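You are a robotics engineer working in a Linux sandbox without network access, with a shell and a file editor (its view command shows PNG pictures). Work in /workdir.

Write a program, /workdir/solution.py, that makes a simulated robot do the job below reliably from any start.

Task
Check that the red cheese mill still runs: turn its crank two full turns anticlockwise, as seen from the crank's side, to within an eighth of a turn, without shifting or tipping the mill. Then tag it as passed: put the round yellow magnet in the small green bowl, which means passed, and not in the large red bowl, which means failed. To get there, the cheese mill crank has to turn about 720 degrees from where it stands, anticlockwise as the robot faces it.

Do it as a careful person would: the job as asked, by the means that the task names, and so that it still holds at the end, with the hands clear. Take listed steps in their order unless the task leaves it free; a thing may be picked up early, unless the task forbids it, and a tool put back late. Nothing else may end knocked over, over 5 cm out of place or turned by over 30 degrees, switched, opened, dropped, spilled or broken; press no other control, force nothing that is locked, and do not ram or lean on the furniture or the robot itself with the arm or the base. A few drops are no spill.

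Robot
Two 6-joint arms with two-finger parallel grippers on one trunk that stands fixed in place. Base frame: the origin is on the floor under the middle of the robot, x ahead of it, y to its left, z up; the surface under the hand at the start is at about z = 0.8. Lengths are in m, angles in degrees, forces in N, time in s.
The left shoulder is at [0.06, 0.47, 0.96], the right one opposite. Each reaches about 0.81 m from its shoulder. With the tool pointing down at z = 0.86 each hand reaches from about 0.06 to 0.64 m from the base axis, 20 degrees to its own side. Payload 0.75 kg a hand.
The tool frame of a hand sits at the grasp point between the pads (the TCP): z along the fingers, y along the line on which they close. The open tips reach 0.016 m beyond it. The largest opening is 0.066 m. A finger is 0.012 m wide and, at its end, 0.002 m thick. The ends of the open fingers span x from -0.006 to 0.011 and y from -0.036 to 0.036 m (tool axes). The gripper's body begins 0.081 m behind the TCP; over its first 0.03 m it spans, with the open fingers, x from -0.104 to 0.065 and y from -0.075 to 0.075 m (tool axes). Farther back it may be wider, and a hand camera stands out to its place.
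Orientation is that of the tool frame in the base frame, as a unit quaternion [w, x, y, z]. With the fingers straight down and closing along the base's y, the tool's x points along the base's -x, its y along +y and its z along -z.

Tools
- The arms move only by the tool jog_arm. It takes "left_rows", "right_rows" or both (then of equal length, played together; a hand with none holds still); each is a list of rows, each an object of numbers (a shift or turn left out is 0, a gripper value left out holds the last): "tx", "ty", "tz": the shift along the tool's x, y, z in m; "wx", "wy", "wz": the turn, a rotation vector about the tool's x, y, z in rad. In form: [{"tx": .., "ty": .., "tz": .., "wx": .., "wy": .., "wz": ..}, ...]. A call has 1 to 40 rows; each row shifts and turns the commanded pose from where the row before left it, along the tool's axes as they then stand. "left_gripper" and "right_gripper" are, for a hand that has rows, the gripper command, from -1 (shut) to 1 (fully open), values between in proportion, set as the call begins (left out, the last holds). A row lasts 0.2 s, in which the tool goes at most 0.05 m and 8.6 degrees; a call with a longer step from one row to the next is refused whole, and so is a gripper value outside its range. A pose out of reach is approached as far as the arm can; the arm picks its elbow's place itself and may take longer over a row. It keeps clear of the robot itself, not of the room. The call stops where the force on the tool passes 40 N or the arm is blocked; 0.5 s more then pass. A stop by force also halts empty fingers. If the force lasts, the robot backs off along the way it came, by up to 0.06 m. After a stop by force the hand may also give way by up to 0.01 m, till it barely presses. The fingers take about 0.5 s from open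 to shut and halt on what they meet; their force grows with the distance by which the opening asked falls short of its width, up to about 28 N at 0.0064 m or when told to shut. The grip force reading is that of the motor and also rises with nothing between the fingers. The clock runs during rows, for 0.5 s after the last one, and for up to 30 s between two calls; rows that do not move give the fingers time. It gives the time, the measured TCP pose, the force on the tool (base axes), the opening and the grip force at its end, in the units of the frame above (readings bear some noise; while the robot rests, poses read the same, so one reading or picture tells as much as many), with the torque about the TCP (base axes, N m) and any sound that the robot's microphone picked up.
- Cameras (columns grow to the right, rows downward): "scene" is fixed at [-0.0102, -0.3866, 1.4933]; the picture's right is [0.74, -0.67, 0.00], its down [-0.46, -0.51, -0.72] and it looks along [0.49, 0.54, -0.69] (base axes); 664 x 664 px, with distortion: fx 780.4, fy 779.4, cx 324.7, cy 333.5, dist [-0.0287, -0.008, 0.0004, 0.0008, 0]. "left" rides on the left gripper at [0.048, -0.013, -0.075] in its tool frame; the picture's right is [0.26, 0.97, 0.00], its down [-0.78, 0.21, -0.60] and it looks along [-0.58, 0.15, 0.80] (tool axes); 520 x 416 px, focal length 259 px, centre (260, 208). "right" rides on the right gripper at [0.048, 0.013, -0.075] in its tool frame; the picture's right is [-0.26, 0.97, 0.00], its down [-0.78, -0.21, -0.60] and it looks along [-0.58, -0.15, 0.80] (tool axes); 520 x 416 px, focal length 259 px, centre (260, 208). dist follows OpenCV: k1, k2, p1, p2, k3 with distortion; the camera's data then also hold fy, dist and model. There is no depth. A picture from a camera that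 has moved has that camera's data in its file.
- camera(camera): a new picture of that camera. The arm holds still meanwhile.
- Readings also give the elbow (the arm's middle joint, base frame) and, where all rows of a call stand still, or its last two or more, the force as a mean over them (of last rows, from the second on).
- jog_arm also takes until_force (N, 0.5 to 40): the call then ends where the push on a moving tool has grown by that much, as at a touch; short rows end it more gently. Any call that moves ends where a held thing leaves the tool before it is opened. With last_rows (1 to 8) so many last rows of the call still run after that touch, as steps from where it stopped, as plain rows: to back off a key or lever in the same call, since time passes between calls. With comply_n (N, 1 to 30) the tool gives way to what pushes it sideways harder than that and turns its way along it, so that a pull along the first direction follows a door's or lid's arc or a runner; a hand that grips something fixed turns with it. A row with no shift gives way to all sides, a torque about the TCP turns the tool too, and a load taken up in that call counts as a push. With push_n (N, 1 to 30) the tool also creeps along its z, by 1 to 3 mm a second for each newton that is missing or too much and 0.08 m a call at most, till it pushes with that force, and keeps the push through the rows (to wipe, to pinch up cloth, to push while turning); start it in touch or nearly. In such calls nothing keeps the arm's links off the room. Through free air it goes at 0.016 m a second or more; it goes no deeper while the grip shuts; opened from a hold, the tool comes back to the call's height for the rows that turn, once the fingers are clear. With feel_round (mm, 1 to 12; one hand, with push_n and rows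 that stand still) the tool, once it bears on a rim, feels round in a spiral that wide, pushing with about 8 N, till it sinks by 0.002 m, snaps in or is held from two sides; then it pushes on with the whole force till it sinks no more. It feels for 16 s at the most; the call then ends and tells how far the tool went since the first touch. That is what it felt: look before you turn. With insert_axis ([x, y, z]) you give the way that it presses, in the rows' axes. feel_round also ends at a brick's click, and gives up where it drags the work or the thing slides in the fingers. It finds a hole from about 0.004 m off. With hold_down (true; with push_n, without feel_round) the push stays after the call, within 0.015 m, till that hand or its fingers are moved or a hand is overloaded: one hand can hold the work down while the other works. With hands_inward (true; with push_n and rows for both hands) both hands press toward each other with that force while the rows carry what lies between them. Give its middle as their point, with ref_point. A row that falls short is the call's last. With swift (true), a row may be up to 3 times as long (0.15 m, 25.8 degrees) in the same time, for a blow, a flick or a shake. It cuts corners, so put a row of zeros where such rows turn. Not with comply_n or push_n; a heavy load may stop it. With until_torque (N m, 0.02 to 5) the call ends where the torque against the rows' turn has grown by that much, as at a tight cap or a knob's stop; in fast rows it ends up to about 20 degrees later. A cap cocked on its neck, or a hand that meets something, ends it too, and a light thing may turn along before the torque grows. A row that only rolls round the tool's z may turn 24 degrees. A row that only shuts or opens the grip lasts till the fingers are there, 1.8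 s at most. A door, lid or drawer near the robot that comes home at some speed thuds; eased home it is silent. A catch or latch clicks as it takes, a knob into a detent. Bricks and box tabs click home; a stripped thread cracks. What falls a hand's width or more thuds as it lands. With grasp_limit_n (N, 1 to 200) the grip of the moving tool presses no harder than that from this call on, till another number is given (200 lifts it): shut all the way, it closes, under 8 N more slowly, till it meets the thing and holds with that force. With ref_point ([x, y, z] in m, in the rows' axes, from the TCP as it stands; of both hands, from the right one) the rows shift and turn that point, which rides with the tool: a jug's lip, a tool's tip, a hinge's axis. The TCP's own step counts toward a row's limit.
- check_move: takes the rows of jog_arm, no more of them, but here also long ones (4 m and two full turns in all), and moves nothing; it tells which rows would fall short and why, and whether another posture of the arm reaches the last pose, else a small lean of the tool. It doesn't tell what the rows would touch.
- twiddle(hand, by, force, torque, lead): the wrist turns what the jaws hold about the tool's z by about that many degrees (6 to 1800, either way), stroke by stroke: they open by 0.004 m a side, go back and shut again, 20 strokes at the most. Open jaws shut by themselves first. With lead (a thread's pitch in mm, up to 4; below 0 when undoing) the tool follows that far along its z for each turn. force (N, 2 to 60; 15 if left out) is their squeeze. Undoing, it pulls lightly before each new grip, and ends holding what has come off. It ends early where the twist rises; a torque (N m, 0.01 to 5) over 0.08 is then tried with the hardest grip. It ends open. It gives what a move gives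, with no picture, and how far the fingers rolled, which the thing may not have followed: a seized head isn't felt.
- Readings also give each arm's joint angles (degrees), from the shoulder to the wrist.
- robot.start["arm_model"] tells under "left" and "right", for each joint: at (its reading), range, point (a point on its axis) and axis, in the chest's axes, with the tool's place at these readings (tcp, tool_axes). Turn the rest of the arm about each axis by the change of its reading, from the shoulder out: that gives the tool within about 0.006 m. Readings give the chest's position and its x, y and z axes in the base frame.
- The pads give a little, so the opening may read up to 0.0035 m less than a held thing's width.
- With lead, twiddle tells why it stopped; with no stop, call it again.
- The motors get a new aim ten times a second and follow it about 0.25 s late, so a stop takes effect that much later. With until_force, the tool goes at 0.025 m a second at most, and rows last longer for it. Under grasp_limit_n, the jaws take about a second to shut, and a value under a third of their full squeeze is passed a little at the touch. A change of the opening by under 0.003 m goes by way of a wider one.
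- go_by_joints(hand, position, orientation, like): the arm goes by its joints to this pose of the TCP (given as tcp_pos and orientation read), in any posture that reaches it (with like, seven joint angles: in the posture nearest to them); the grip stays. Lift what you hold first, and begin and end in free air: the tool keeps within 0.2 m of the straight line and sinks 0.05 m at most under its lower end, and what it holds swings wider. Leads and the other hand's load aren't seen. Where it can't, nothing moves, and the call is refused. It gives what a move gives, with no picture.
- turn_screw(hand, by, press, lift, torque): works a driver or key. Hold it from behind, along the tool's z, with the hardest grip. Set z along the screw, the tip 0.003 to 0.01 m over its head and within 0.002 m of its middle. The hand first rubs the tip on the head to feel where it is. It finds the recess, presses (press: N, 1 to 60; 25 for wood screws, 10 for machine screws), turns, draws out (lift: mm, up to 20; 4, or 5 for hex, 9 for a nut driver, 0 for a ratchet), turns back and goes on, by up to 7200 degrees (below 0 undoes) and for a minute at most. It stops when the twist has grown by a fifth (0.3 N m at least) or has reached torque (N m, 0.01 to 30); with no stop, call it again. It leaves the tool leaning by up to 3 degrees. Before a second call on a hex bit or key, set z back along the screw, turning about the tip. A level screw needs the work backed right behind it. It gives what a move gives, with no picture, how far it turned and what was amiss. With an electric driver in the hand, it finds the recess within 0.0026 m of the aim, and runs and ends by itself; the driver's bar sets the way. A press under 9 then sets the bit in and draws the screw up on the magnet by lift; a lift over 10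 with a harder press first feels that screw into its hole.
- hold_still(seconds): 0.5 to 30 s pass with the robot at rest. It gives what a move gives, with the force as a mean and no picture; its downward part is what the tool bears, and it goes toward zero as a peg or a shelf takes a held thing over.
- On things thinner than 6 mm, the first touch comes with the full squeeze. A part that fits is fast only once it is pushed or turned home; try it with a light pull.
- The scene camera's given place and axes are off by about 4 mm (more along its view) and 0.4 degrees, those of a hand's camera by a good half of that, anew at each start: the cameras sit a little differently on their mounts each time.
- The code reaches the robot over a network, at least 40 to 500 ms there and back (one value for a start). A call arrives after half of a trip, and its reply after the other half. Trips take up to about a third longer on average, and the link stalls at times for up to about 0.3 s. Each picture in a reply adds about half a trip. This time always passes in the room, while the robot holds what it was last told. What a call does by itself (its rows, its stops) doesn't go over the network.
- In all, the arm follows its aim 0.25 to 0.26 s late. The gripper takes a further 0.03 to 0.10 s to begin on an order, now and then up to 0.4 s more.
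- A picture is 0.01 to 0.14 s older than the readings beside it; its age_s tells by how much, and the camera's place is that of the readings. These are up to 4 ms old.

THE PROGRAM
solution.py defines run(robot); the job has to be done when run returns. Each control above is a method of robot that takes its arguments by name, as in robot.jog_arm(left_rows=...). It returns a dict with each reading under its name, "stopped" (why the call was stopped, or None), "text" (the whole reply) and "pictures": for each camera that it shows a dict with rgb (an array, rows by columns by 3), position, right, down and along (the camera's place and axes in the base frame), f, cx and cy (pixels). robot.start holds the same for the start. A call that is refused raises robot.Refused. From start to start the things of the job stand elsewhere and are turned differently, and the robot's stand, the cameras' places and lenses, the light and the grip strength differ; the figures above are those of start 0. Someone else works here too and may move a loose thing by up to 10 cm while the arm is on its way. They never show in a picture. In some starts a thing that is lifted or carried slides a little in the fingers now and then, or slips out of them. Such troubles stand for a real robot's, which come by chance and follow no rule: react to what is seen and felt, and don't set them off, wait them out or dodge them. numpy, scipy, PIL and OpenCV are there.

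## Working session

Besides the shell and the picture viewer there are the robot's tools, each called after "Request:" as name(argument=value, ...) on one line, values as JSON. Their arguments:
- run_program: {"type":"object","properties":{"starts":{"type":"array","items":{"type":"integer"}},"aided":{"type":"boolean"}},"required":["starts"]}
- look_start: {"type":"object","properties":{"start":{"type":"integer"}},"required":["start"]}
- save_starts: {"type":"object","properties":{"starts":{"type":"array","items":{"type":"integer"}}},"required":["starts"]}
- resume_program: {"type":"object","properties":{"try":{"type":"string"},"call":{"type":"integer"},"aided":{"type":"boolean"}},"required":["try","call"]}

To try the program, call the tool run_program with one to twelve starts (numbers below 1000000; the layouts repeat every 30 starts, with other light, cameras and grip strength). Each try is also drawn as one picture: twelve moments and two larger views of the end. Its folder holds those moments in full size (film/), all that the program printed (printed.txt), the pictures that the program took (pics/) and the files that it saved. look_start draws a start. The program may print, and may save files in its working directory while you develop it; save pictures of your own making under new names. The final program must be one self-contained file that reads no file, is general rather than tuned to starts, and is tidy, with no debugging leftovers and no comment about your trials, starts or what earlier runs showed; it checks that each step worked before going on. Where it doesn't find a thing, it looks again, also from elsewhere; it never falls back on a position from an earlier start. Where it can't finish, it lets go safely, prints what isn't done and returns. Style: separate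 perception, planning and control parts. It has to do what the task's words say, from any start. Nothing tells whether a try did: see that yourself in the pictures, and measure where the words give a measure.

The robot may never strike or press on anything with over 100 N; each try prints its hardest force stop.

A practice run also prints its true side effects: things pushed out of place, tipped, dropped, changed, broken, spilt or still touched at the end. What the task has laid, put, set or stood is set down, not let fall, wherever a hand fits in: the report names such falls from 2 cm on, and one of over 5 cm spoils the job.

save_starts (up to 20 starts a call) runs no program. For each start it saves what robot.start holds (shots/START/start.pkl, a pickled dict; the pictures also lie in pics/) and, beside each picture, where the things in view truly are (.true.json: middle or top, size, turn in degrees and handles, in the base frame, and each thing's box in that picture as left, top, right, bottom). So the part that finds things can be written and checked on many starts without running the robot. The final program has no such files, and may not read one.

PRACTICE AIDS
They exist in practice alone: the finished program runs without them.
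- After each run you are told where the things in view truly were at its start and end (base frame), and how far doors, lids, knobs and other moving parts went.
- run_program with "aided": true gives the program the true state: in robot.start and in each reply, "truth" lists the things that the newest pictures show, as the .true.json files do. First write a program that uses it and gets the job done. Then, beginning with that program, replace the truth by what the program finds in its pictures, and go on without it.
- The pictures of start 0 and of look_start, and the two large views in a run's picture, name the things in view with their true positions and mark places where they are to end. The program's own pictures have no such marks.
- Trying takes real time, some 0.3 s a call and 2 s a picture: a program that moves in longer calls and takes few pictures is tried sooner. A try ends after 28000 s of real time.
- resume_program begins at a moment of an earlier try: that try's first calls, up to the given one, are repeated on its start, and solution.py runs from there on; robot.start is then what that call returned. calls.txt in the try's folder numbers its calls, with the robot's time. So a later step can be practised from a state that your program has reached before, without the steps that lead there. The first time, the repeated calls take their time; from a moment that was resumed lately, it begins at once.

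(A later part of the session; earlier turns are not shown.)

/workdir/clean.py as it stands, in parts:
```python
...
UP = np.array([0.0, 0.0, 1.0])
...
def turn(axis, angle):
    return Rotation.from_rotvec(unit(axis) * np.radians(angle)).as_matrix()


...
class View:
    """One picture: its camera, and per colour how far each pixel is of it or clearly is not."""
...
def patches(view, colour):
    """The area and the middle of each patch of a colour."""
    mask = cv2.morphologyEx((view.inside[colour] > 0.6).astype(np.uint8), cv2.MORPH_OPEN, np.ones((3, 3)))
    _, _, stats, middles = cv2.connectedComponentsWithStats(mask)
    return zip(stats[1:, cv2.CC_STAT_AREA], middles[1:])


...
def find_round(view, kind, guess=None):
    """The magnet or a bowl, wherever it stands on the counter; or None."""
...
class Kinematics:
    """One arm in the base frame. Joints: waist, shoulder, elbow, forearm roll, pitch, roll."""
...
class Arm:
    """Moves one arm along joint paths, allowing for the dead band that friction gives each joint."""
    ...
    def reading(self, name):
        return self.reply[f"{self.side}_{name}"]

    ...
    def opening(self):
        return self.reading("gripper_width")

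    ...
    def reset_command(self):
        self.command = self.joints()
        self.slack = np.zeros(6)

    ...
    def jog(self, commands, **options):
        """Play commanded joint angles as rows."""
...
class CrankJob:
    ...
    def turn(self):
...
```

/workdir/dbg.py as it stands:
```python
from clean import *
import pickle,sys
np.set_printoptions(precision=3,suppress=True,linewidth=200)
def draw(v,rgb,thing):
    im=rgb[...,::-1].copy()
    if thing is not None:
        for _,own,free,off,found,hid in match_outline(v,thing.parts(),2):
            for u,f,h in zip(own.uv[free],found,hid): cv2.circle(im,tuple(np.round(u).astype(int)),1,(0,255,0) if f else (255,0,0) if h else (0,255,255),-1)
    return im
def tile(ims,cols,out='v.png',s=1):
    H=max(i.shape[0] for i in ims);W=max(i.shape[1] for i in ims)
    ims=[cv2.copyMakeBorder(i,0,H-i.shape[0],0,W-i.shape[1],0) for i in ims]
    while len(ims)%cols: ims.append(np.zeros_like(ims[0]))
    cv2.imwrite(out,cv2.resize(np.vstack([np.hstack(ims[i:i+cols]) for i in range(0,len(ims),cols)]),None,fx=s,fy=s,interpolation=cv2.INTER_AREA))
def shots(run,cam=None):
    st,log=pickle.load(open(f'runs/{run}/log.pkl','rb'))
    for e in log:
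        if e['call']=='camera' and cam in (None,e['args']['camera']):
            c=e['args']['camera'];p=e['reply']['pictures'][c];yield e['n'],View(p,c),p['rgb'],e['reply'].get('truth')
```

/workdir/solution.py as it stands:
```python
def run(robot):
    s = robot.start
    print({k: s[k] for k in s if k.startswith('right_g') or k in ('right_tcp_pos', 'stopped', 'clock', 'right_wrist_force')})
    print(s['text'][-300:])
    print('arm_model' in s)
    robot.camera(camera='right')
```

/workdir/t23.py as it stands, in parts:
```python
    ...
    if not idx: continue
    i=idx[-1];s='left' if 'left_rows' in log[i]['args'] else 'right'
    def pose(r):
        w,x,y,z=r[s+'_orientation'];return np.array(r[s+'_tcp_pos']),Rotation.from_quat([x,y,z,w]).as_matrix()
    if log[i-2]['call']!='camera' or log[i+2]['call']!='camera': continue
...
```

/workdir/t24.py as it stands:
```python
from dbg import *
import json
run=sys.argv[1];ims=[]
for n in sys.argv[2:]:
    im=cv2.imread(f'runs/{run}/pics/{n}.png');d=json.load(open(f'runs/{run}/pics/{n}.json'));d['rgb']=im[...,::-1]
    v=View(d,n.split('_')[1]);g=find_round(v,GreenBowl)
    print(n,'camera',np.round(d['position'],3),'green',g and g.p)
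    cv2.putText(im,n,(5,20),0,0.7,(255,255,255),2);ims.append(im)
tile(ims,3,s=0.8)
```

Request:
resume_program(try="027_start218", call=111, aided=true)

```text
start 218: the program ran to its end; ended at 199 s after 1 calls; force stops 0; side effects: none; picture: runs/028_start218/film.png
truly, at the start (base frame, m): cheese mill crank middle [0.482, 0.1, 0.9], turned to -0.0 degrees (shut 0.0, open 360.0); fridge magnet middle [0.419, -0.276, 0.804], turned -32.0 degrees; ramekin middle [0.62, -0.217, 0.821], turned -50.0 degrees; rotary cheese mill middle [0.56, 0.094, 0.923], turned -180.0 degrees; mixing bowl middle [0.54, -0.402, 0.836], turned 90.0 degrees
truly, at the end (base frame, m): cheese mill crank middle [0.482, 0.097, 0.9], turned to 724.5 degrees (shut 0.0, open 360.0); fridge magnet middle [0.335, -0.281, 0.805], turned 6.0 degrees; ramekin middle [0.62, -0.217, 0.821], turned -50.0 degrees; mixing bowl middle [0.54, -0.402, 0.836], turned 90.0 degrees; rotary cheese mill middle [0.56, 0.094, 0.923], turned 179.0 degrees
truly, parts that move: cheese mill crank turns from 0 (shut) to 360 (open) degrees: -0 at the start, -0 to 724.5 on the way, 724.5 at the end
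{'stopped': None, 'clock': 198.3, 'right_tcp_pos': [0.4265, -0.2744, 0.8196], 'right_wrist_force': [-0.8, -0.9, -9.8], 'right_gripper_width': 0.0002, 'right_gripper_force': 23.6}
: 0.0002
right_gripper_force: 23.6
right_joint angles: [28.2, 25.0, 0.0, 103.6, -0.4, 51.3, 28.3]
right_elbow: [0.2214, -0.3846, 1.2066]
right joints allow a turn about the tool's z of: [140.0, -200.0]
chest position: [0.0, 0.0, 0.9601]
chest axes: [[1.0, 0.0, 0.0], [0.0, 1.0, 0.0], [0.0, 0.0, 1.0]]
True
```

Request:
resume_program(try="027_start218", call=110, aided=true)

```text
start 218: the program ran to its end; ended at 197 s after 1 calls; force stops 0; side effects: none; picture: runs/029_start218/film.png
truly, at the start (base frame, m): cheese mill crank middle [0.482, 0.1, 0.9], turned to -0.0 degrees (shut 0.0, open 360.0); fridge magnet middle [0.419, -0.276, 0.804], turned -32.0 degrees; ramekin middle [0.62, -0.217, 0.821], turned -50.0 degrees; rotary cheese mill middle [0.56, 0.094, 0.923], turned -180.0 degrees; mixing bowl middle [0.54, -0.402, 0.836], turned 90.0 degrees
truly, at the end (base frame, m): cheese mill crank middle [0.482, 0.097, 0.9], turned to 724.5 degrees (shut 0.0, open 360.0); fridge magnet middle [0.335, -0.281, 0.805], turned 6.0 degrees; ramekin middle [0.62, -0.217, 0.821], turned -50.0 degrees; mixing bowl middle [0.54, -0.402, 0.836], turned 90.0 degrees; rotary cheese mill middle [0.56, 0.094, 0.923], turned 179.0 degrees
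truly, parts that move: cheese mill crank turns from 0 (shut) to 360 (open) degrees: -0 at the start, -0 to 724.5 on the way, 724.5 at the end
{'stopped': None, 'clock': 196.9, 'right_tcp_pos': [0.4339, -0.2712, 0.8167], 'right_wrist_force': [-4.9, -3.5, 3.0], 'right_gripper_width': 0.0001, 'right_gripper_force': 24.2}
: 0.0001
right_gripper_force: 24.2
right_joint angles: [28.2, 25.5, 0.0, 103.6, -0.6, 48.7, 28.8]
right_elbow: [0.2202, -0.3851, 1.2042]
right joints allow a turn about the tool's z of: [140.0, -200.0]
chest position: [0.0, 0.0, 0.9601]
chest axes: [[1.0, 0.0, 0.0], [0.0, 1.0, 0.0], [0.0, 0.0, 1.0]]
True
```

Request:
resume_program(try="027_start218", call=109, aided=true)

```text
start 218: the program ran to its end; ended at 195 s after 1 calls; force stops 0; side effects: none; picture: runs/030_start218/film.png
truly, at the start (base frame, m): cheese mill crank middle [0.482, 0.1, 0.9], turned to -0.0 degrees (shut 0.0, open 360.0); fridge magnet middle [0.419, -0.276, 0.804], turned -32.0 degrees; ramekin middle [0.62, -0.217, 0.821], turned -50.0 degrees; rotary cheese mill middle [0.56, 0.094, 0.923], turned -180.0 degrees; mixing bowl middle [0.54, -0.402, 0.836], turned 90.0 degrees
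truly, at the end (base frame, m): cheese mill crank middle [0.482, 0.097, 0.9], turned to 724.5 degrees (shut 0.0, open 360.0); fridge magnet middle [0.419, -0.276, 0.804], turned -32.0 degrees; ramekin middle [0.62, -0.217, 0.821], turned -50.0 degrees; mixing bowl middle [0.54, -0.402, 0.836], turned 90.0 degrees; rotary cheese mill middle [0.56, 0.094, 0.923], turned 179.0 degrees
truly, parts that move: cheese mill crank turns from 0 (shut) to 360 (open) degrees: -0 at the start, -0 to 724.5 on the way, 724.5 at the end
{'stopped': None, 'clock': 195.0, 'right_tcp_pos': [0.4341, -0.2711, 0.8182], 'right_wrist_force': [0.2, -0.3, 5.3], 'right_gripper_width': 0.0541, 'right_gripper_force': 0.1}
h: 0.0541
right_gripper_force: 0.1
right_joint angles: [28.1, 25.3, 0.0, 103.6, -0.2, 48.8, 28.3]
right_elbow: [0.2202, -0.3851, 1.2052]
right joints allow a turn about the tool's z of: [140.0, -200.0]
chest position: [0.0, 0.0, 0.9601]
chest axes: [[1.0, 0.0, 0.0], [0.0, 1.0, 0.0], [0.0, 0.0, 1.0]]
True
```

Request:
resume_program(try="027_start218", call=107, aided=true)

```text
start 218: the program ran to its end; ended at 192 s after 1 calls; force stops 0; side effects: none; picture: runs/031_start218/film.png
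truly, at the start (base frame, m): cheese mill crank middle [0.482, 0.1, 0.9], turned to -0.0 degrees (shut 0.0, open 360.0); fridge magnet middle [0.419, -0.276, 0.804], turned -32.0 degrees; ramekin middle [0.62, -0.217, 0.821], turned -50.0 degrees; rotary cheese mill middle [0.56, 0.094, 0.923], turned -180.0 degrees; mixing bowl middle [0.54, -0.402, 0.836], turned 90.0 degrees
truly, at the end (base frame, m): cheese mill crank middle [0.482, 0.097, 0.9], turned to 724.5 degrees (shut 0.0, open 360.0); fridge magnet middle [0.419, -0.276, 0.804], turned -32.0 degrees; ramekin middle [0.62, -0.217, 0.821], turned -50.0 degrees; mixing bowl middle [0.54, -0.402, 0.836], turned 90.0 degrees; rotary cheese mill middle [0.56, 0.094, 0.923], turned 179.0 degrees
truly, parts that move: cheese mill crank turns from 0 (shut) to 360 (open) degrees: -0 at the start, -0 to 724.5 on the way, 724.5 at the end
{'stopped': None, 'clock': 191.6, 'right_tcp_pos': [0.4265, -0.2755, 0.8178], 'right_wrist_force': [-1.6, -2.2, -6.8], 'right_gripper_width': 0.0542, 'right_gripper_force': 0.1}
h: 0.0542
right_gripper_force: 0.1
right_joint angles: [28.0, 25.1, 0.0, 103.8, -0.2, 50.9, 28.2]
right_elbow: [0.2224, -0.3856, 1.2056]
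right joints allow a turn about the tool's z of: [140.0, -200.0]
chest position: [0.0, 0.0, 0.9601]
chest axes: [[1.0, 0.0, 0.0], [0.0, 1.0, 0.0], [0.0, 0.0, 1.0]]
True
```

```bash
cd /workdir && ls runs/0{29,30,31}_start218/pics; python3 - <<'E'
import cv2,glob,numpy as np
ims=[cv2.imread(sorted(glob.glob(f'runs/{r}_start218/pics/*_right.png'))[-1]) for r in ('031','030','029')]
cv2.imwrite('v.png',np.hstack(ims))
E
```

```text
runs/029_start218/pics:
139_right.json
139_right.png

runs/030_start218/pics:
138_right.json
138_right.png

runs/031_start218/pics:
135_right.json
135_right.png
```

View /workdir/v.png

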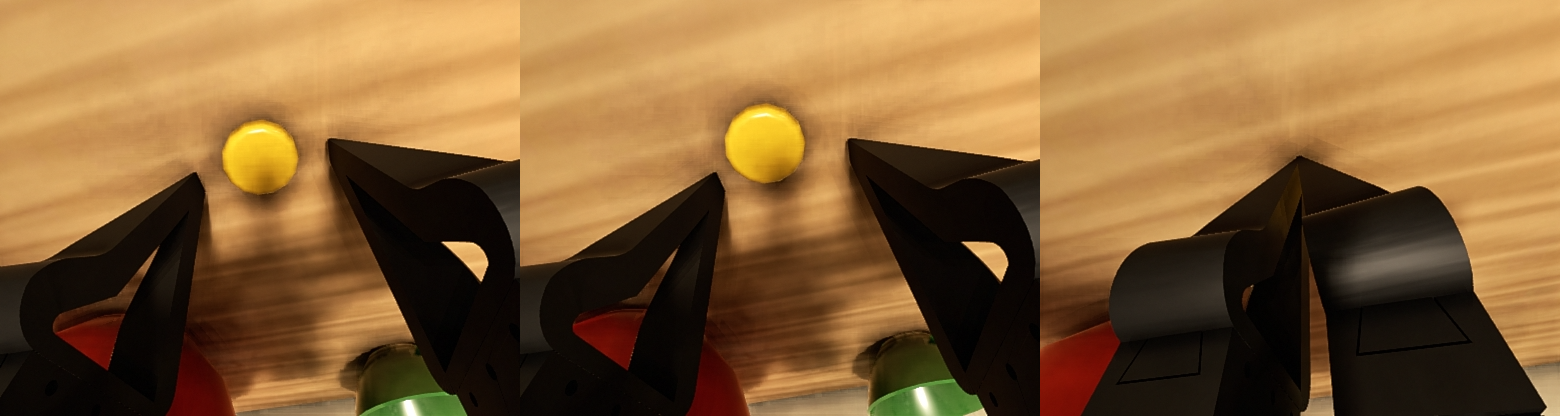

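```bash
cd /workdir && cat > t25.py <<'E'
from dbg import *
import glob
for f in sorted(sum((glob.glob(a) for a in sys.argv[1:]),[])):
    try: st,log=pickle.load(open(f+'/log.pkl','rb'))
    except FileNotFoundError: continue
    for i,e in enumerate(log):
        if e['call']=='jog_arm' and any(k.endswith('gripper') and v==-1 for k,v in e['args'].items()) and 'push_n' in log[i-1]['args']:
            s='left' if 'left_rows' in e['args'] else 'right'
            def pose(r):
                w,x,y,z=r[s+'_orientation'];return np.array(r[s+'_tcp_pos']),Rotation.from_quat([x,y,z,w]).as_matrix()
            j=i-1
            while log[j]['call']!='camera': j-=1
            v=View(log[j]['reply']['pictures'][s],s);m=find_round(v,Magnet)
            if m is None: continue
            p0,R0=pose(log[j-1]['reply']);p1,R1=pose(log[i-1]['reply']);p2,R2=pose(e['reply'])
            az=np.degrees(np.arctan2(-R0[0,1],R0[1,1]));lean=np.degrees(np.arcsin(-R0[2,0]));A=turn(UP,az)
            tip=lambda p,R:(A.T@(p+R@[0.0025,0,0.016]-m.p)*1000).round()
            held=None
            for e2 in log[i+1:i+6]:
                if e2['call']=='camera' and e2['args']['camera']==s:
                    v2=View(e2['reply']['pictures'][s],s);P=sorted(patches(v2,'yellow'),key=lambda a:-a[0])
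                    if P: held=P[0][1].round(),P[0][0]
                    break
            print(f[5:],s[0],f'az {az:4.0f} lean {lean:3.0f} n {i-j-1} tip-magnet: look',tip(p0,R0),'touch',tip(p1,R1),'grip',tip(p2,R2),e['reply'][s+'_gripper_width'],'Fz',log[j-1]['reply'][s+'_wrist_force'][2],held)
E
python3 t25.py 'runs/02[0145]_*'; python3 t24.py 027_start215 125_right 129_right 131_right 133_right 135_right 138_right 140_right 142_right 145_right 150_right 155_right 157_right >/dev/null
```

```text
020_start70 r az   10 lean  -0 n 2 tip-magnet: look [-3. -1.  8.] touch [-3. -1.  1.] grip [-3. -4.  0.] 0.028 Fz 6.1 (array([260., 182.]), np.int32(3643))
020_start73 r az    0 lean  -0 n 2 tip-magnet: look [-1. -1.  9.] touch [-0. -1.  2.] grip [-0. -4.  2.] 0.0284 Fz 6.4 (array([257., 169.]), np.int32(4066))
020_start75 r az  -10 lean   0 n 2 tip-magnet: look [ 1. -2.  9.] touch [ 0. -2.  3.] grip [ 0. -2.  3.] 0.0283 Fz 6.6 (array([243., 161.]), np.int32(3097))
020_start78 r az   -0 lean  -0 n 1 tip-magnet: look [-1. -2.  7.] touch [-1. -2.  7.] grip [-0. -6.  6.] 0.0284 Fz 9.2 (array([254., 161.]), np.int32(4001))
020_start80 r az    0 lean  -0 n 2 tip-magnet: look [-2. -1.  4.] touch [-2.  0. -3.] grip [-2.  1. -3.] 0.0287 Fz 5.0 None
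020_start80 r az    0 lean  -0 n 2 tip-magnet: look [-2.  1.  5.] touch [-1.  1. -3.] grip [-1.  2. -3.] 0.0285 Fz 4.9 None
020_start80 r az    0 lean  -0 n 2 tip-magnet: look [-0.  0.  7.] touch [ 1.  1. -2.] grip [-0.  2. -3.] 0.0285 Fz 6.5 None
020_start80 r az    0 lean  -0 n 2 tip-magnet: look [-2.  1.  5.] touch [-2.  1. -2.] grip [-2.  3. -3.] 0.0284 Fz 5.4 None
020_start80 r az   -0 lean  -0 n 2 tip-magnet: look [1. 1. 7.] touch [ 1.  0. -3.] grip [ 1.  1. -3.] 0.0287 Fz 5.1 None
020_start80 r az   10 lean  -0 n 2 tip-magnet: look [1. 0. 4.] touch [ 1.  0. -3.] grip [ 1.  1. -3.] 0.0289 Fz 5.8 None
020_start80 r az   10 lean  -0 n 2 tip-magnet: look [1. 2. 4.] touch [ 1.  2. -2.] grip [ 0.  4. -3.] 0.0285 Fz 4.7 None
020_start82 r az   30 lean  35 n 2 tip-magnet: look [-2. -3. 10.] touch [ 5. -2.  7.] grip [ 7. -7.  7.] 0.0286 Fz 4.2 (array([247., 145.]), np.int32(2233))
020_start85 r az  -20 lean  20 n 2 tip-magnet: look [-1. -1. 11.] touch [ 1. -2.  1.] grip [ 2. -1.  1.] 0.0285 Fz 5.9 (array([262., 169.]), np.int32(3222))
020_start90 r az   20 lean  -0 n 2 tip-magnet: look [ 0. -3.  8.] touch [ 0. -3.  6.] grip [ 1. -3.  5.] 0.0284 Fz 6.1 (array([259., 160.]), np.int32(4097))
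020_start92 r az    0 lean   0 n 2 tip-magnet: look [ 0. -2. 10.] touch [ 0. -2.  3.] grip [ 1. -3.  3.] 0.0281 Fz 5.9 (array([252., 165.]), np.int32(4073))
020_start94 r az    9 lean  25 n 2 tip-magnet: look [ 0.  1. 10.] touch [5. 2. 4.] grip [ 7. -3.  3.] 0.0286 Fz 4.3 (array([254., 158.]), np.int32(3660))
020_start96 r az    0 lean  -0 n 2 tip-magnet: look [-0.  0.  6.] touch [0. 0. 1.] grip [-0.  1.  1.] 0.0282 Fz 5.3 (array([259., 155.]), np.int32(1465))
020_start98 r az    0 lean  -0 n 1 tip-magnet: look [-2. -1.  5.] touch [1. 1. 4.] grip [3. 2. 4.] 0.0284 Fz -5.9 (array([254., 161.]), np.int32(4149))
021_start42 r az   40 lean  35 n 2 tip-magnet: look [-2. -1. 13.] touch [3. 3. 5.] grip [3. 4. 5.] 0.0283 Fz 3.4 (array([258., 159.]), np.int32(3300))
021_start76 r az   10 lean  20 n 2 tip-magnet: look [ 0.  1. 10.] touch [5. 2. 5.] grip [6. 3. 4.] 0.0281 Fz 3.0 (array([254., 155.]), np.int32(4091))
021_start77 r az   10 lean  10 n 2 tip-magnet: look [-0.  1.  7.] touch [9. 6. 3.] grip [12.  6.  2.] 0.0283 Fz -5.0 (array([254., 146.]), np.int32(4607))
021_start79 r az   10 lean  -0 n 2 tip-magnet: look [-0.  3.  7.] touch [0. 3. 4.] grip [-0.  3.  4.] 0.0283 Fz 4.9 (array([255., 166.]), np.int32(3775))
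021_start80 r az   -0 lean  -0 n 2 tip-magnet: look [-2.  0.  6.] touch [-1.  0. -3.] grip [-1.  2. -3.] 0.0286 Fz 5.1 (array([257., 174.]), np.int32(4453))
021_start81 r az   -0 lean  -0 n 3 tip-magnet: look [-2. -2.  6.] touch [4. 6. 1.] grip [4. 5. 0.] 0.0287 Fz -5.3 (array([255., 157.]), np.int32(4219))
021_start84 r az   -0 lean   0 n 2 tip-magnet: look [ 0.  1. 12.] touch [1. 0. 6.] grip [0. 0. 5.] 0.0283 Fz 5.1 (array([258., 162.]), np.int32(4413))
021_start87 r az    0 lean  -0 n 2 tip-magnet: look [ 1. -3.  6.] touch [ 1. -2.  1.] grip [ 0. -2.  0.] 0.0284 Fz 6.1 (array([262., 163.]), np.int32(2980))
021_start91 r az   -0 lean  -0 n 2 tip-magnet: look [-0. -1. 11.] touch [-0. -1.  3.] grip [ 0. -3.  2.] 0.0284 Fz 6.1 (array([254., 168.]), np.int32(4002))
021_start95 r az   10 lean  10 n 2 tip-magnet: look [-2.  0.  8.] touch [0. 2. 6.] grip [1. 1. 5.] 0.0288 Fz 2.6 (array([247., 159.]), np.int32(3943))
021_start97 r az   -0 lean  -0 n 2 tip-magnet: look [-2.  1.  8.] touch [-2.  1.  2.] grip [-2.  1.  1.] 0.0283 Fz 5.1 (array([255., 180.]), np.int32(3480))
021_start99 r az   10 lean  -0 n 2 tip-magnet: look [-1.  0.  9.] touch [ 0. -0.  1.] grip [-1.  1.  1.] 0.0283 Fz 6.1 (array([250., 165.]), np.int32(3924))
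024_start53 r az   30 lean  20 n 2 tip-magnet: look [-0. -1. 11.] touch [6. 0. 2.] grip [7. 1. 2.] 0.0284 Fz 3.0 (array([264., 154.]), np.int32(4266))
024_start54 r az  -10 lean  -0 n 1 tip-magnet: look [-2. -1.  9.] touch [-2. -1.  9.] grip [-2.  1.  8.] 0.0281 Fz 15.0 (array([254., 168.]), np.int32(3875))
024_start57 r az   -0 lean  -0 n 2 tip-magnet: look [-1. -1.  9.] touch [-0. -1.  5.] grip [ 0. -1.  5.] 0.0282 Fz 6.4 (array([265., 156.]), np.int32(3344))
024_start58 r az    0 lean   0 n 2 tip-magnet: look [-1.  2. 11.] touch [-1.  3.  6.] grip [-1.  3.  6.] 0.0286 Fz 4.9 (array([254., 166.]), np.int32(3822))
024_start59 r az    0 lean   0 n 1 tip-magnet: look [-1. -2.  8.] touch [-1. -2.  8.] grip [-1. -3.  7.] 0.0284 Fz 8.5 (array([258., 156.]), np.int32(2614))
024_start71 r az   -0 lean  -0 n 2 tip-magnet: look [ 1. -3.  7.] touch [ 0. -2.  2.] grip [ 0. -2.  2.] 0.0283 Fz 4.9 (array([254., 161.]), np.int32(3817))
024_start72 l az  -10 lean  10 n 2 tip-magnet: look [-2. -2. 11.] touch [-1. -2.  5.] grip [ 0. -1.  5.] 0.0284 Fz 5.7 (array([254., 171.]), np.int32(3709))
024_start87 r az   -0 lean   0 n 2 tip-magnet: look [ 0. -1. 11.] touch [1. 1. 1.] grip [ 1. -3. -0.] 0.0285 Fz 6.2 (array([261., 172.]), np.int32(4037))
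025_start57 r az   -0 lean   0 n 1 tip-magnet: look [ 2. -1.  7.] touch [ 2. -1.  5.] grip [ 1. -1.  4.] 0.0282 Fz 4.5 (array([263., 155.]), np.int32(3817))
025_start58 r az    0 lean  -1 n 1 tip-magnet: look [-4.  1.  7.] touch [-4.  1.  7.] grip [-3.  0.  7.] 0.0282 Fz 13.6 (array([255., 169.]), np.int32(3672))
025_start59 r az   -0 lean   0 n 1 tip-magnet: look [ 1. -2.  8.] touch [ 1. -3.  8.] grip [ 1. -5.  7.] 0.0281 Fz 5.1 None
025_start71 r az   10 lean  -0 n 2 tip-magnet: look [-0. -2.  6.] touch [-0. -3.  2.] grip [ 1. -4.  2.] 0.0285 Fz 6.1 (array([253., 164.]), np.int32(3902))
025_start72 l az -160 lean -25 n 2 tip-magnet: look [ 2. -1.  8.] touch [-0. -1.  3.] grip [-0.  0.  2.] 0.0284 Fz 5.5 (array([258., 161.]), np.int32(4735))
025_start76 r az   10 lean  20 n 2 tip-magnet: look [-3.  0.  9.] touch [2. 1. 5.] grip [4. 2. 4.] 0.0283 Fz 3.5 (array([255., 159.]), np.int32(3925))
025_start77 r az   20 lean  10 n 2 tip-magnet: look [ 1. -0.  9.] touch [2. 0. 1.] grip [3. 0. 1.] 0.0284 Fz 3.9 (array([259., 166.]), np.int32(3861))
025_start84 r az  -10 lean   0 n 2 tip-magnet: look [-1.  1. 11.] touch [0. 1. 6.] grip [-0.  1.  5.] 0.028 Fz 6.4 (array([257., 164.]), np.int32(4165))
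025_start87 r az   -0 lean  -0 n 2 tip-magnet: look [-1. -2. 10.] touch [-1. -2.  1.] grip [-1. -3. -0.] 0.0288 Fz 5.8 (array([262., 166.]), np.int32(3624))
025_start92 r az    0 lean  -0 n 2 tip-magnet: look [-3. -1.  8.] touch [-2.  1.  3.] grip [-2.  1.  3.] 0.0283 Fz 3.2 (array([254., 166.]), np.int32(3745))
```

View /workdir/v.png

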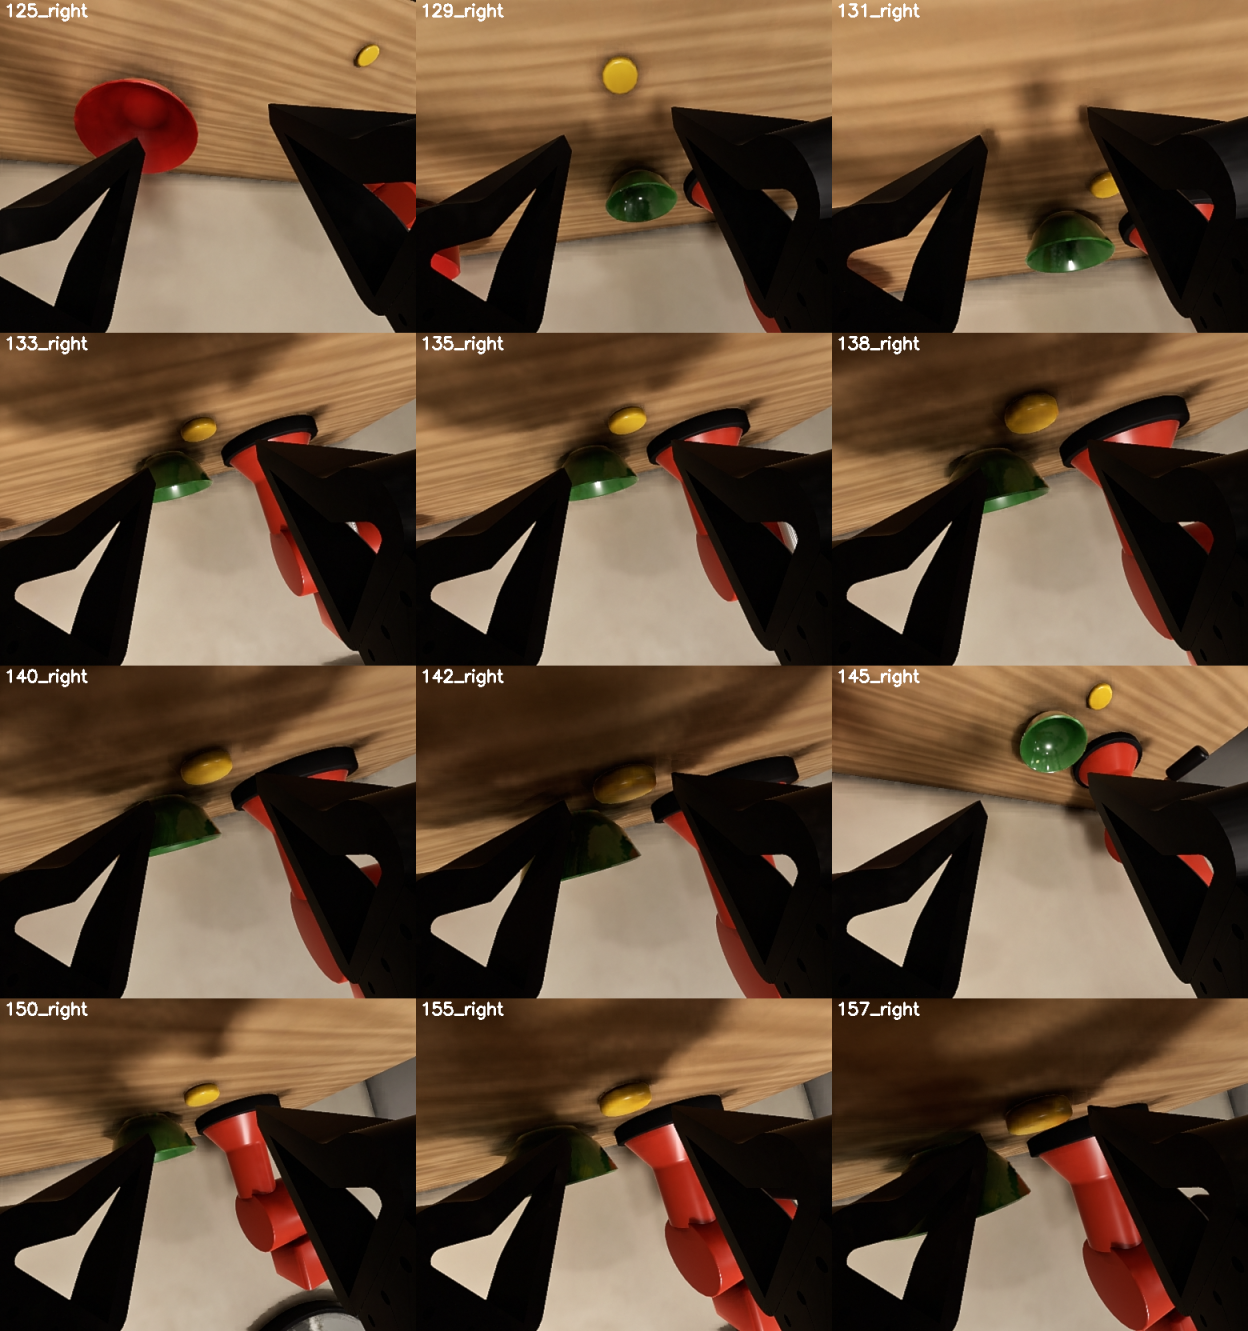

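```bash
cd /workdir && python3 t24.py 027_start215 178_right 180_right 187_right 189_right 204_right 207_right 226_right 228_right 245_right 247_right 254_right 264_right | cut -c1-60; sed -n '128,240p' runs/027_start215/calls.txt | sed 's/jog_arm/j/; s/camera/C/; s/ s / /' | tr '\n' ';'
```

```text
178_right camera [ 0.437 -0.002  0.837] green None
180_right camera [0.441 0.001 0.836] green None
187_right camera [0.42  0.031 0.859] green None
189_right camera [0.434 0.033 0.842] green None
204_right camera [ 0.418 -0.005  0.863] green None
207_right camera [0.43  0.    0.844] green None
226_right camera [ 0.416 -0.022  0.882] green [ 0.607 -0.007
228_right camera [ 0.426 -0.016  0.863] green None
245_right camera [ 0.41  -0.018  0.876] green [ 0.607 -0.006
247_right camera [ 0.408 -0.019  0.875] green [ 0.607 -0.006
254_right camera [ 0.497 -0.085  0.912] green [ 0.603 -0.006
264_right camera [ 0.515 -0.064  0.87 ] green None
128 242.7 j;129 242.9 C;130 245.9 j;131 248.6 j;132 251.2 j;133 253.1 j;134 254.6 j;135 261.3 j;136 263.0 j;137 263.2 C;138 267.8 j;139 274.4 j;140 274.5 C;141 276.6 j;142 276.8 C;143 279.8 j;144 280.0 C;145 281.6 j;146 281.7 C;147 284.0 j;148 284.1 C;149 285.3 j;150 285.5 C;151 286.1 C;152 290.4 j;153 290.7 C;154 295.5 j;155 295.6 C;156 298.6 j;157 298.8 C;158 300.8 j;159 301.0 C;160 304.1 j;161 306.8 j;162 308.3 j;163 310.0 j;164 316.9 j;165 318.7 j;166 318.9 C;167 323.2 j;168 329.5 j;169 329.7 C;170 331.8 j;171 331.9 C;172 334.9 j;173 335.1 C;174 336.9 j;175 337.1 C;176 340.2 j;177 342.9 j;178 344.4 j;179 345.8 j;180 352.6 j;181 354.3 j;182 354.5 C;183 358.6 j;184 365.1 j;185 365.3 C;186 367.5 j;187 367.6 C;188 370.6 j;189 370.8 C;190 372.3 j;191 372.5 C;192 374.1 j;193 374.3 C;194 376.6 j;195 376.7 C;196 379.8 j;197 382.5 j;198 384.3 j;199 385.8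 j;200 392.3 j;201 394.0 j;202 394.2 C;203 398.2 j;204 404.7 j;205 404.9 C;206 406.9 j;207 407.1 C;208 409.9 j;209 410.1 C;210 412.4 j;211 412.6 C;212 413.9 j;213 414.0 C;214 417.2 j;215 419.9 j;216 421.4 j;217 422.8 j;218 426.5 j;219 426.7 C;220 428.6 j;221 428.8 C;222 430.6 j;223 430.8 C;224 432.7 j;225 432.8 C;226 434.1 j;227 434.3 C;228 435.6 j;229 435.8 C;230 438.1 j;231 439.8 j;232 442.9 j;233 443.1 C;234 449.9 j;235 451.4 j;236 451.5 C;237 453.8 j;238 455.1 j;
```

View /workdir/v.png

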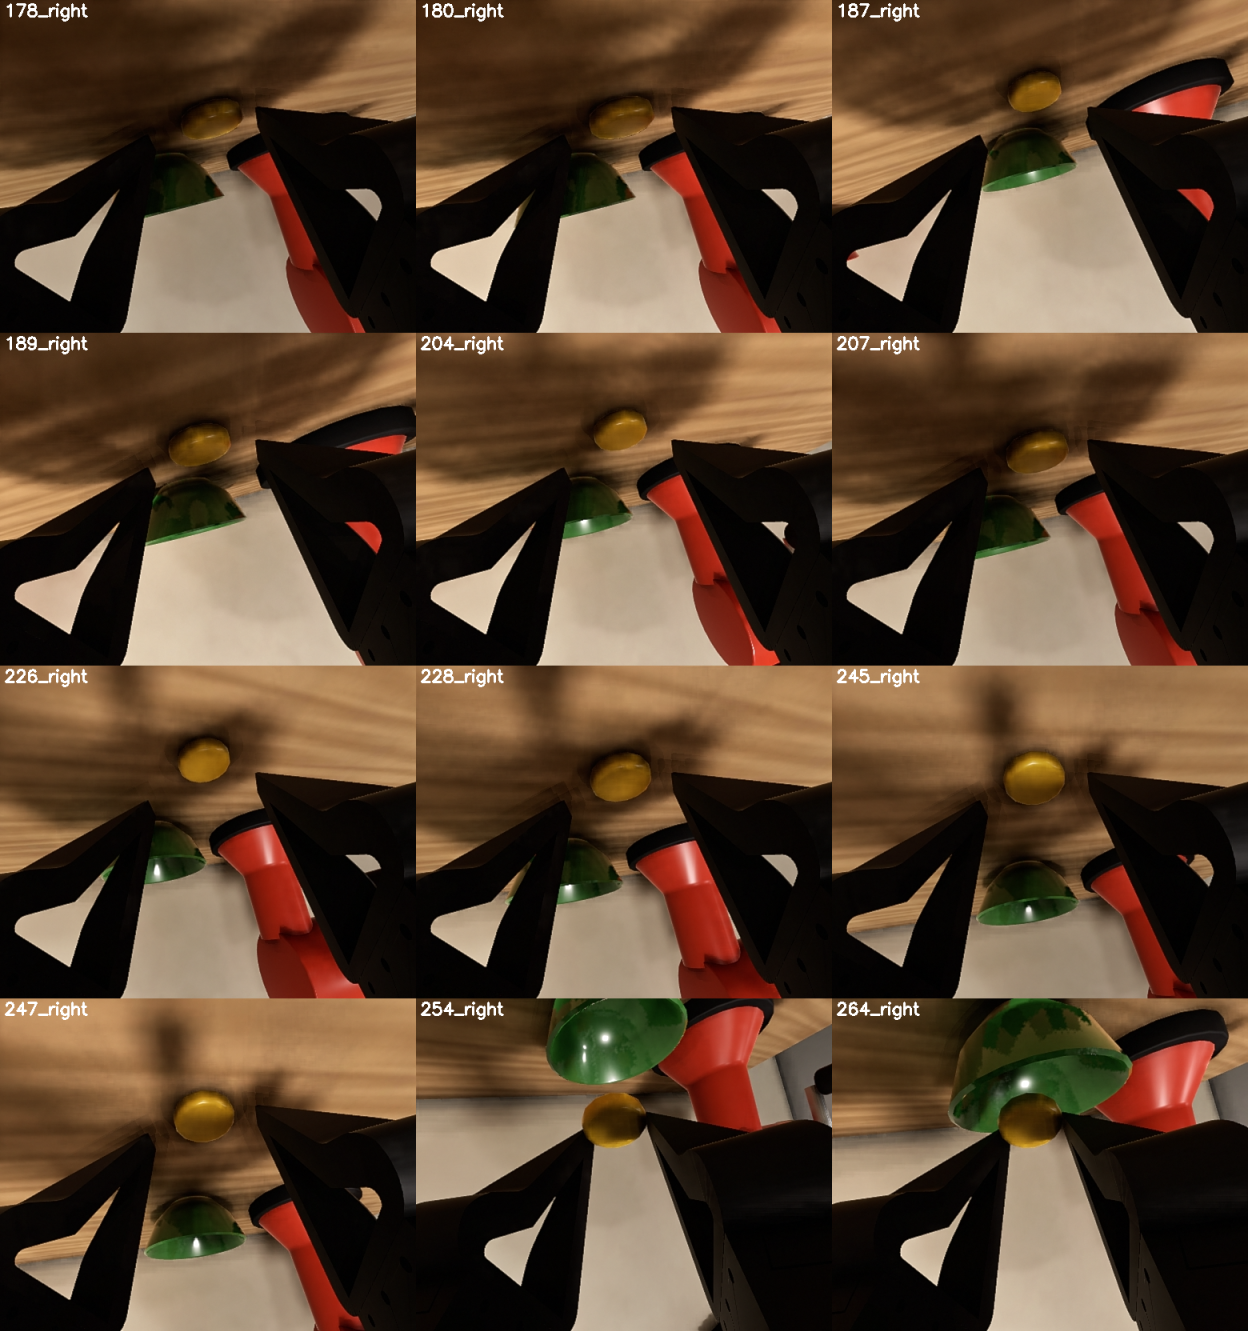

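```bash
cd /workdir && cat > exp2.py <<'E'

def run(robot):
    np.set_printoptions(precision=1, suppress=True)
    global _s
    arm = Arm.__new__(Arm); arm.robot, arm.side = robot, 'right'
    arm.reply = robot.start if 'right_tcp_pos' in robot.start else robot.hold_still(seconds=0.5)
    arm.kinematics = Kinematics(robot.start, 'right'); arm.reset_command()
    p0, R0 = arm.pose(); az = np.degrees(np.arctan2(-R0[0, 1], R0[1, 1])); A = turn(UP, az)
    print('lean', np.degrees(np.arcsin(-R0[2, 0])))
    def show(w):
        p, R = arm.pose(); print(w, A.T @ (p + R[:, 2] * 0.016 - p0 - R0[:, 2] * 0.016) * 1000, arm.reading('wrist_force'), arm.opening(), arm.reading('gripper_force'))
    show('start')
    for _ in range(3):
        arm.jog([arm.command] * 10, push_n=3.0, **(dict(insert_axis=(R0.T @ -UP).tolist()) if _VERT else {})); show('push')
    robot.camera(camera='right')
    arm.jog([arm.command] * 3, right_gripper=-1.0, grasp_limit_n=6.0); show('soft')
    robot.camera(camera='right')
    arm.jog([arm.command] * 3, right_gripper=-1.0, grasp_limit_n=200.0); show('hard')
    robot.camera(camera='right')
E
(cat clean.py; echo "_VERT=True"; cat exp2.py) > solution.py
```

```text
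(no output)
```

Request:
resume_program(try="027_start215", call=128, aided=true)

```text
start 215: the program ran to its end; ended at 254 s after 8 calls; force stops 0; side effects: fridge magnet is still touched; picture: runs/032_start215/film.png
truly, at the start (base frame, m): cheese mill crank middle [0.532, 0.15, 0.9], turned to -0.0 degrees (shut 0.0, open 360.0); fridge magnet middle [0.438, -0.01, 0.804], turned 157.0 degrees; ramekin middle [0.585, -0.004, 0.821], turned 78.0 degrees; rotary cheese mill middle [0.61, 0.144, 0.923], turned 180.0 degrees; mixing bowl middle [0.59, -0.328, 0.836], turned 90.0 degrees
truly, at the end (base frame, m): cheese mill crank middle [0.532, 0.15, 0.9], turned to 720.1 degrees (shut 0.0, open 360.0); fridge magnet middle [0.526, 0.031, 0.805], turned 157.0 degrees; ramekin middle [0.589, -0.003, 0.821], turned 76.0 degrees; rotary cheese mill middle [0.61, 0.143, 0.923], turned 180.0 degrees; dog walking cupboard door middle [0.399, 0.029, 0.42], turned to 0.0 degrees (shut 0.0, open 88.0)
truly, parts that move: cheese mill crank turns from 0 (shut) to 360 (open) degrees: -0 at the start, -0 to 720.1 on the way, 720.1 at the end; dog walking cupboard door turns from 0 (shut) to 88 (open) degrees: 0 at the start, 0 to 0 on the way, 0 at the end
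lean 54.93605751711766
start [-0.  0. -0.] [-11.6, -13.7, 7.8] 0.0538 0.0
push [ 2.4  0.3 -0.2] [-9.0, -10.0, 11.2] 0.0538 0.0
push [ 2.9  0.4 -0.1] [-9.4, -9.6, 10.8] 0.0538 0.1
push [ 3.3  0.2 -0.2] [-7.5, -9.7, 8.9] 0.0538 0.1
soft [ 4.6 -1.6 -0.6] [-2.0, -3.8, 6.9] 0.0271 4.1
hard [ 4.5 -1.5 -0.8] [-1.2, -1.5, 6.4] 0.0263 30.2
```

Request:
resume_program(try="027_start218", call=107, aided=true)

```text
start 218: the program crashed; ended at 208 s after 7 calls; force stops 0; side effects: none; picture: runs/033_start218/film.png
truly, at the start (base frame, m): cheese mill crank middle [0.482, 0.1, 0.9], turned to -0.0 degrees (shut 0.0, open 360.0); fridge magnet middle [0.419, -0.276, 0.804], turned -32.0 degrees; ramekin middle [0.62, -0.217, 0.821], turned -50.0 degrees; rotary cheese mill middle [0.56, 0.094, 0.923], turned -180.0 degrees; mixing bowl middle [0.54, -0.402, 0.836], turned 90.0 degrees
truly, at the end (base frame, m): cheese mill crank middle [0.482, 0.097, 0.9], turned to 724.5 degrees (shut 0.0, open 360.0); fridge magnet middle [0.402, -0.277, 0.805], turned 27.0 degrees; ramekin middle [0.62, -0.217, 0.821], turned -50.0 degrees; mixing bowl middle [0.54, -0.402, 0.836], turned 90.0 degrees; rotary cheese mill middle [0.56, 0.094, 0.923], turned 179.0 degrees
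truly, parts that move: cheese mill crank turns from 0 (shut) to 360 (open) degrees: -0 at the start, -0 to 724.5 on the way, 724.5 at the end
lean 0.22929694589891902
start [ 0. -0.  0.] [-1.6, -2.2, -6.8] 0.0542 0.1
push [8.  4.4 0.3] [-0.4, 0.2, 5.9] 0.0542 0.0
push [ 8.2  4.8 -0.7] [-2.8, -1.6, 7.4] 0.0538 0.3
push [ 8.2  4.8 -0.7] [-2.9, -2.3, 9.3] 0.0538 0.7
soft [ 9.1 -2.1 -1.9] [2.8, -3.0, 13.4] 0.0257 5.7
Traceback (most recent call last):
  File "solution.py", line 1399, in run
    arm.jog([arm.command] * 3, right_gripper=-1.0, grasp_limit_n=200.0); show('hard')
    ~~~~~~~^^^^^^^^^^^^^^^^^^^^^^^^^^^^^^^^^^^^^^^^^^^^^^^^^^^^^^^^^^^^
  File "solution.py", line 1002, in jog
    self.call(self.robot.jog_arm, **{f"{self.side}_rows": rows}, **options)
    ~~~~~~~~~^^^^^^^^^^^^^^^^^^^^^^^^^^^^^^^^^^^^^^^^^^^^^^^^^^^^^^^^^^^^^^
  File "solution.py", line 991, in call
    raise Failed(f"the {self.side} arm was stopped: {self.reply['stopped']}")
<run_path>.Failed: the right arm was stopped: stopped in row 3 (right hand): the held thing left the tool; the commanded pose is now the measured one
```

```bash
cd /workdir && (cat clean.py; echo "_VERT=False"; cat exp2.py) > solution.py
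```

```text
(no output)
```

Request:
resume_program(try="027_start215", call=128, aided=true)

```text
start 215: the program ran to its end; ended at 257 s after 8 calls; force stops 0; side effects: fridge magnet is still touched; picture: runs/034_start215/film.png
truly, at the start (base frame, m): cheese mill crank middle [0.532, 0.15, 0.9], turned to -0.0 degrees (shut 0.0, open 360.0); fridge magnet middle [0.438, -0.01, 0.804], turned 157.0 degrees; ramekin middle [0.585, -0.004, 0.821], turned 78.0 degrees; rotary cheese mill middle [0.61, 0.144, 0.923], turned 180.0 degrees; mixing bowl middle [0.59, -0.328, 0.836], turned 90.0 degrees
truly, at the end (base frame, m): cheese mill crank middle [0.532, 0.15, 0.9], turned to 720.1 degrees (shut 0.0, open 360.0); fridge magnet middle [0.519, 0.031, 0.805], turned 140.0 degrees; ramekin middle [0.595, -0.001, 0.821], turned 71.0 degrees; rotary cheese mill middle [0.61, 0.143, 0.923], turned 180.0 degrees; dog walking cupboard door middle [0.399, 0.029, 0.42], turned to 0.0 degrees (shut 0.0, open 88.0)
truly, parts that move: cheese mill crank turns from 0 (shut) to 360 (open) degrees: -0 at the start, -0 to 720.1 on the way, 720.1 at the end; dog walking cupboard door turns from 0 (shut) to 88 (open) degrees: 0 at the start, 0 to 0 on the way, 0 at the end
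lean 54.93605751711766
start [-0.  0. -0.] [-11.6, -13.7, 7.8] 0.0538 0.0
push [ 5.8  2.  -0.7] [-12.2, -13.8, 9.9] 0.054 0.1
push [ 8.6  2.3 -0.6] [-11.8, -13.6, 10.0] 0.054 0.0
push [11.1  2.7 -1. ] [-14.2, -15.6, 11.9] 0.0541 0.0
soft [13.5 -1.  -1.4] [-5.0, -4.7, 6.9] 0.0152 4.6
hard [14.  -1.4 -1.3] [-1.0, -2.3, 6.2] 0.0 24.6
```

```bash
cd /workdir && python3 - <<'E'
import cv2,glob,numpy as np
from dbg import tile
ims=[cv2.imread(f) for r in ('032_start215','034_start215','033_start218') for f in (sorted(glob.glob(f'runs/{r}/pics/*_right.png'))*2)[:3]]
tile([i[60:300,120:400] for i in ims],3,s=1.6)
E
```

```text
(no output)
```

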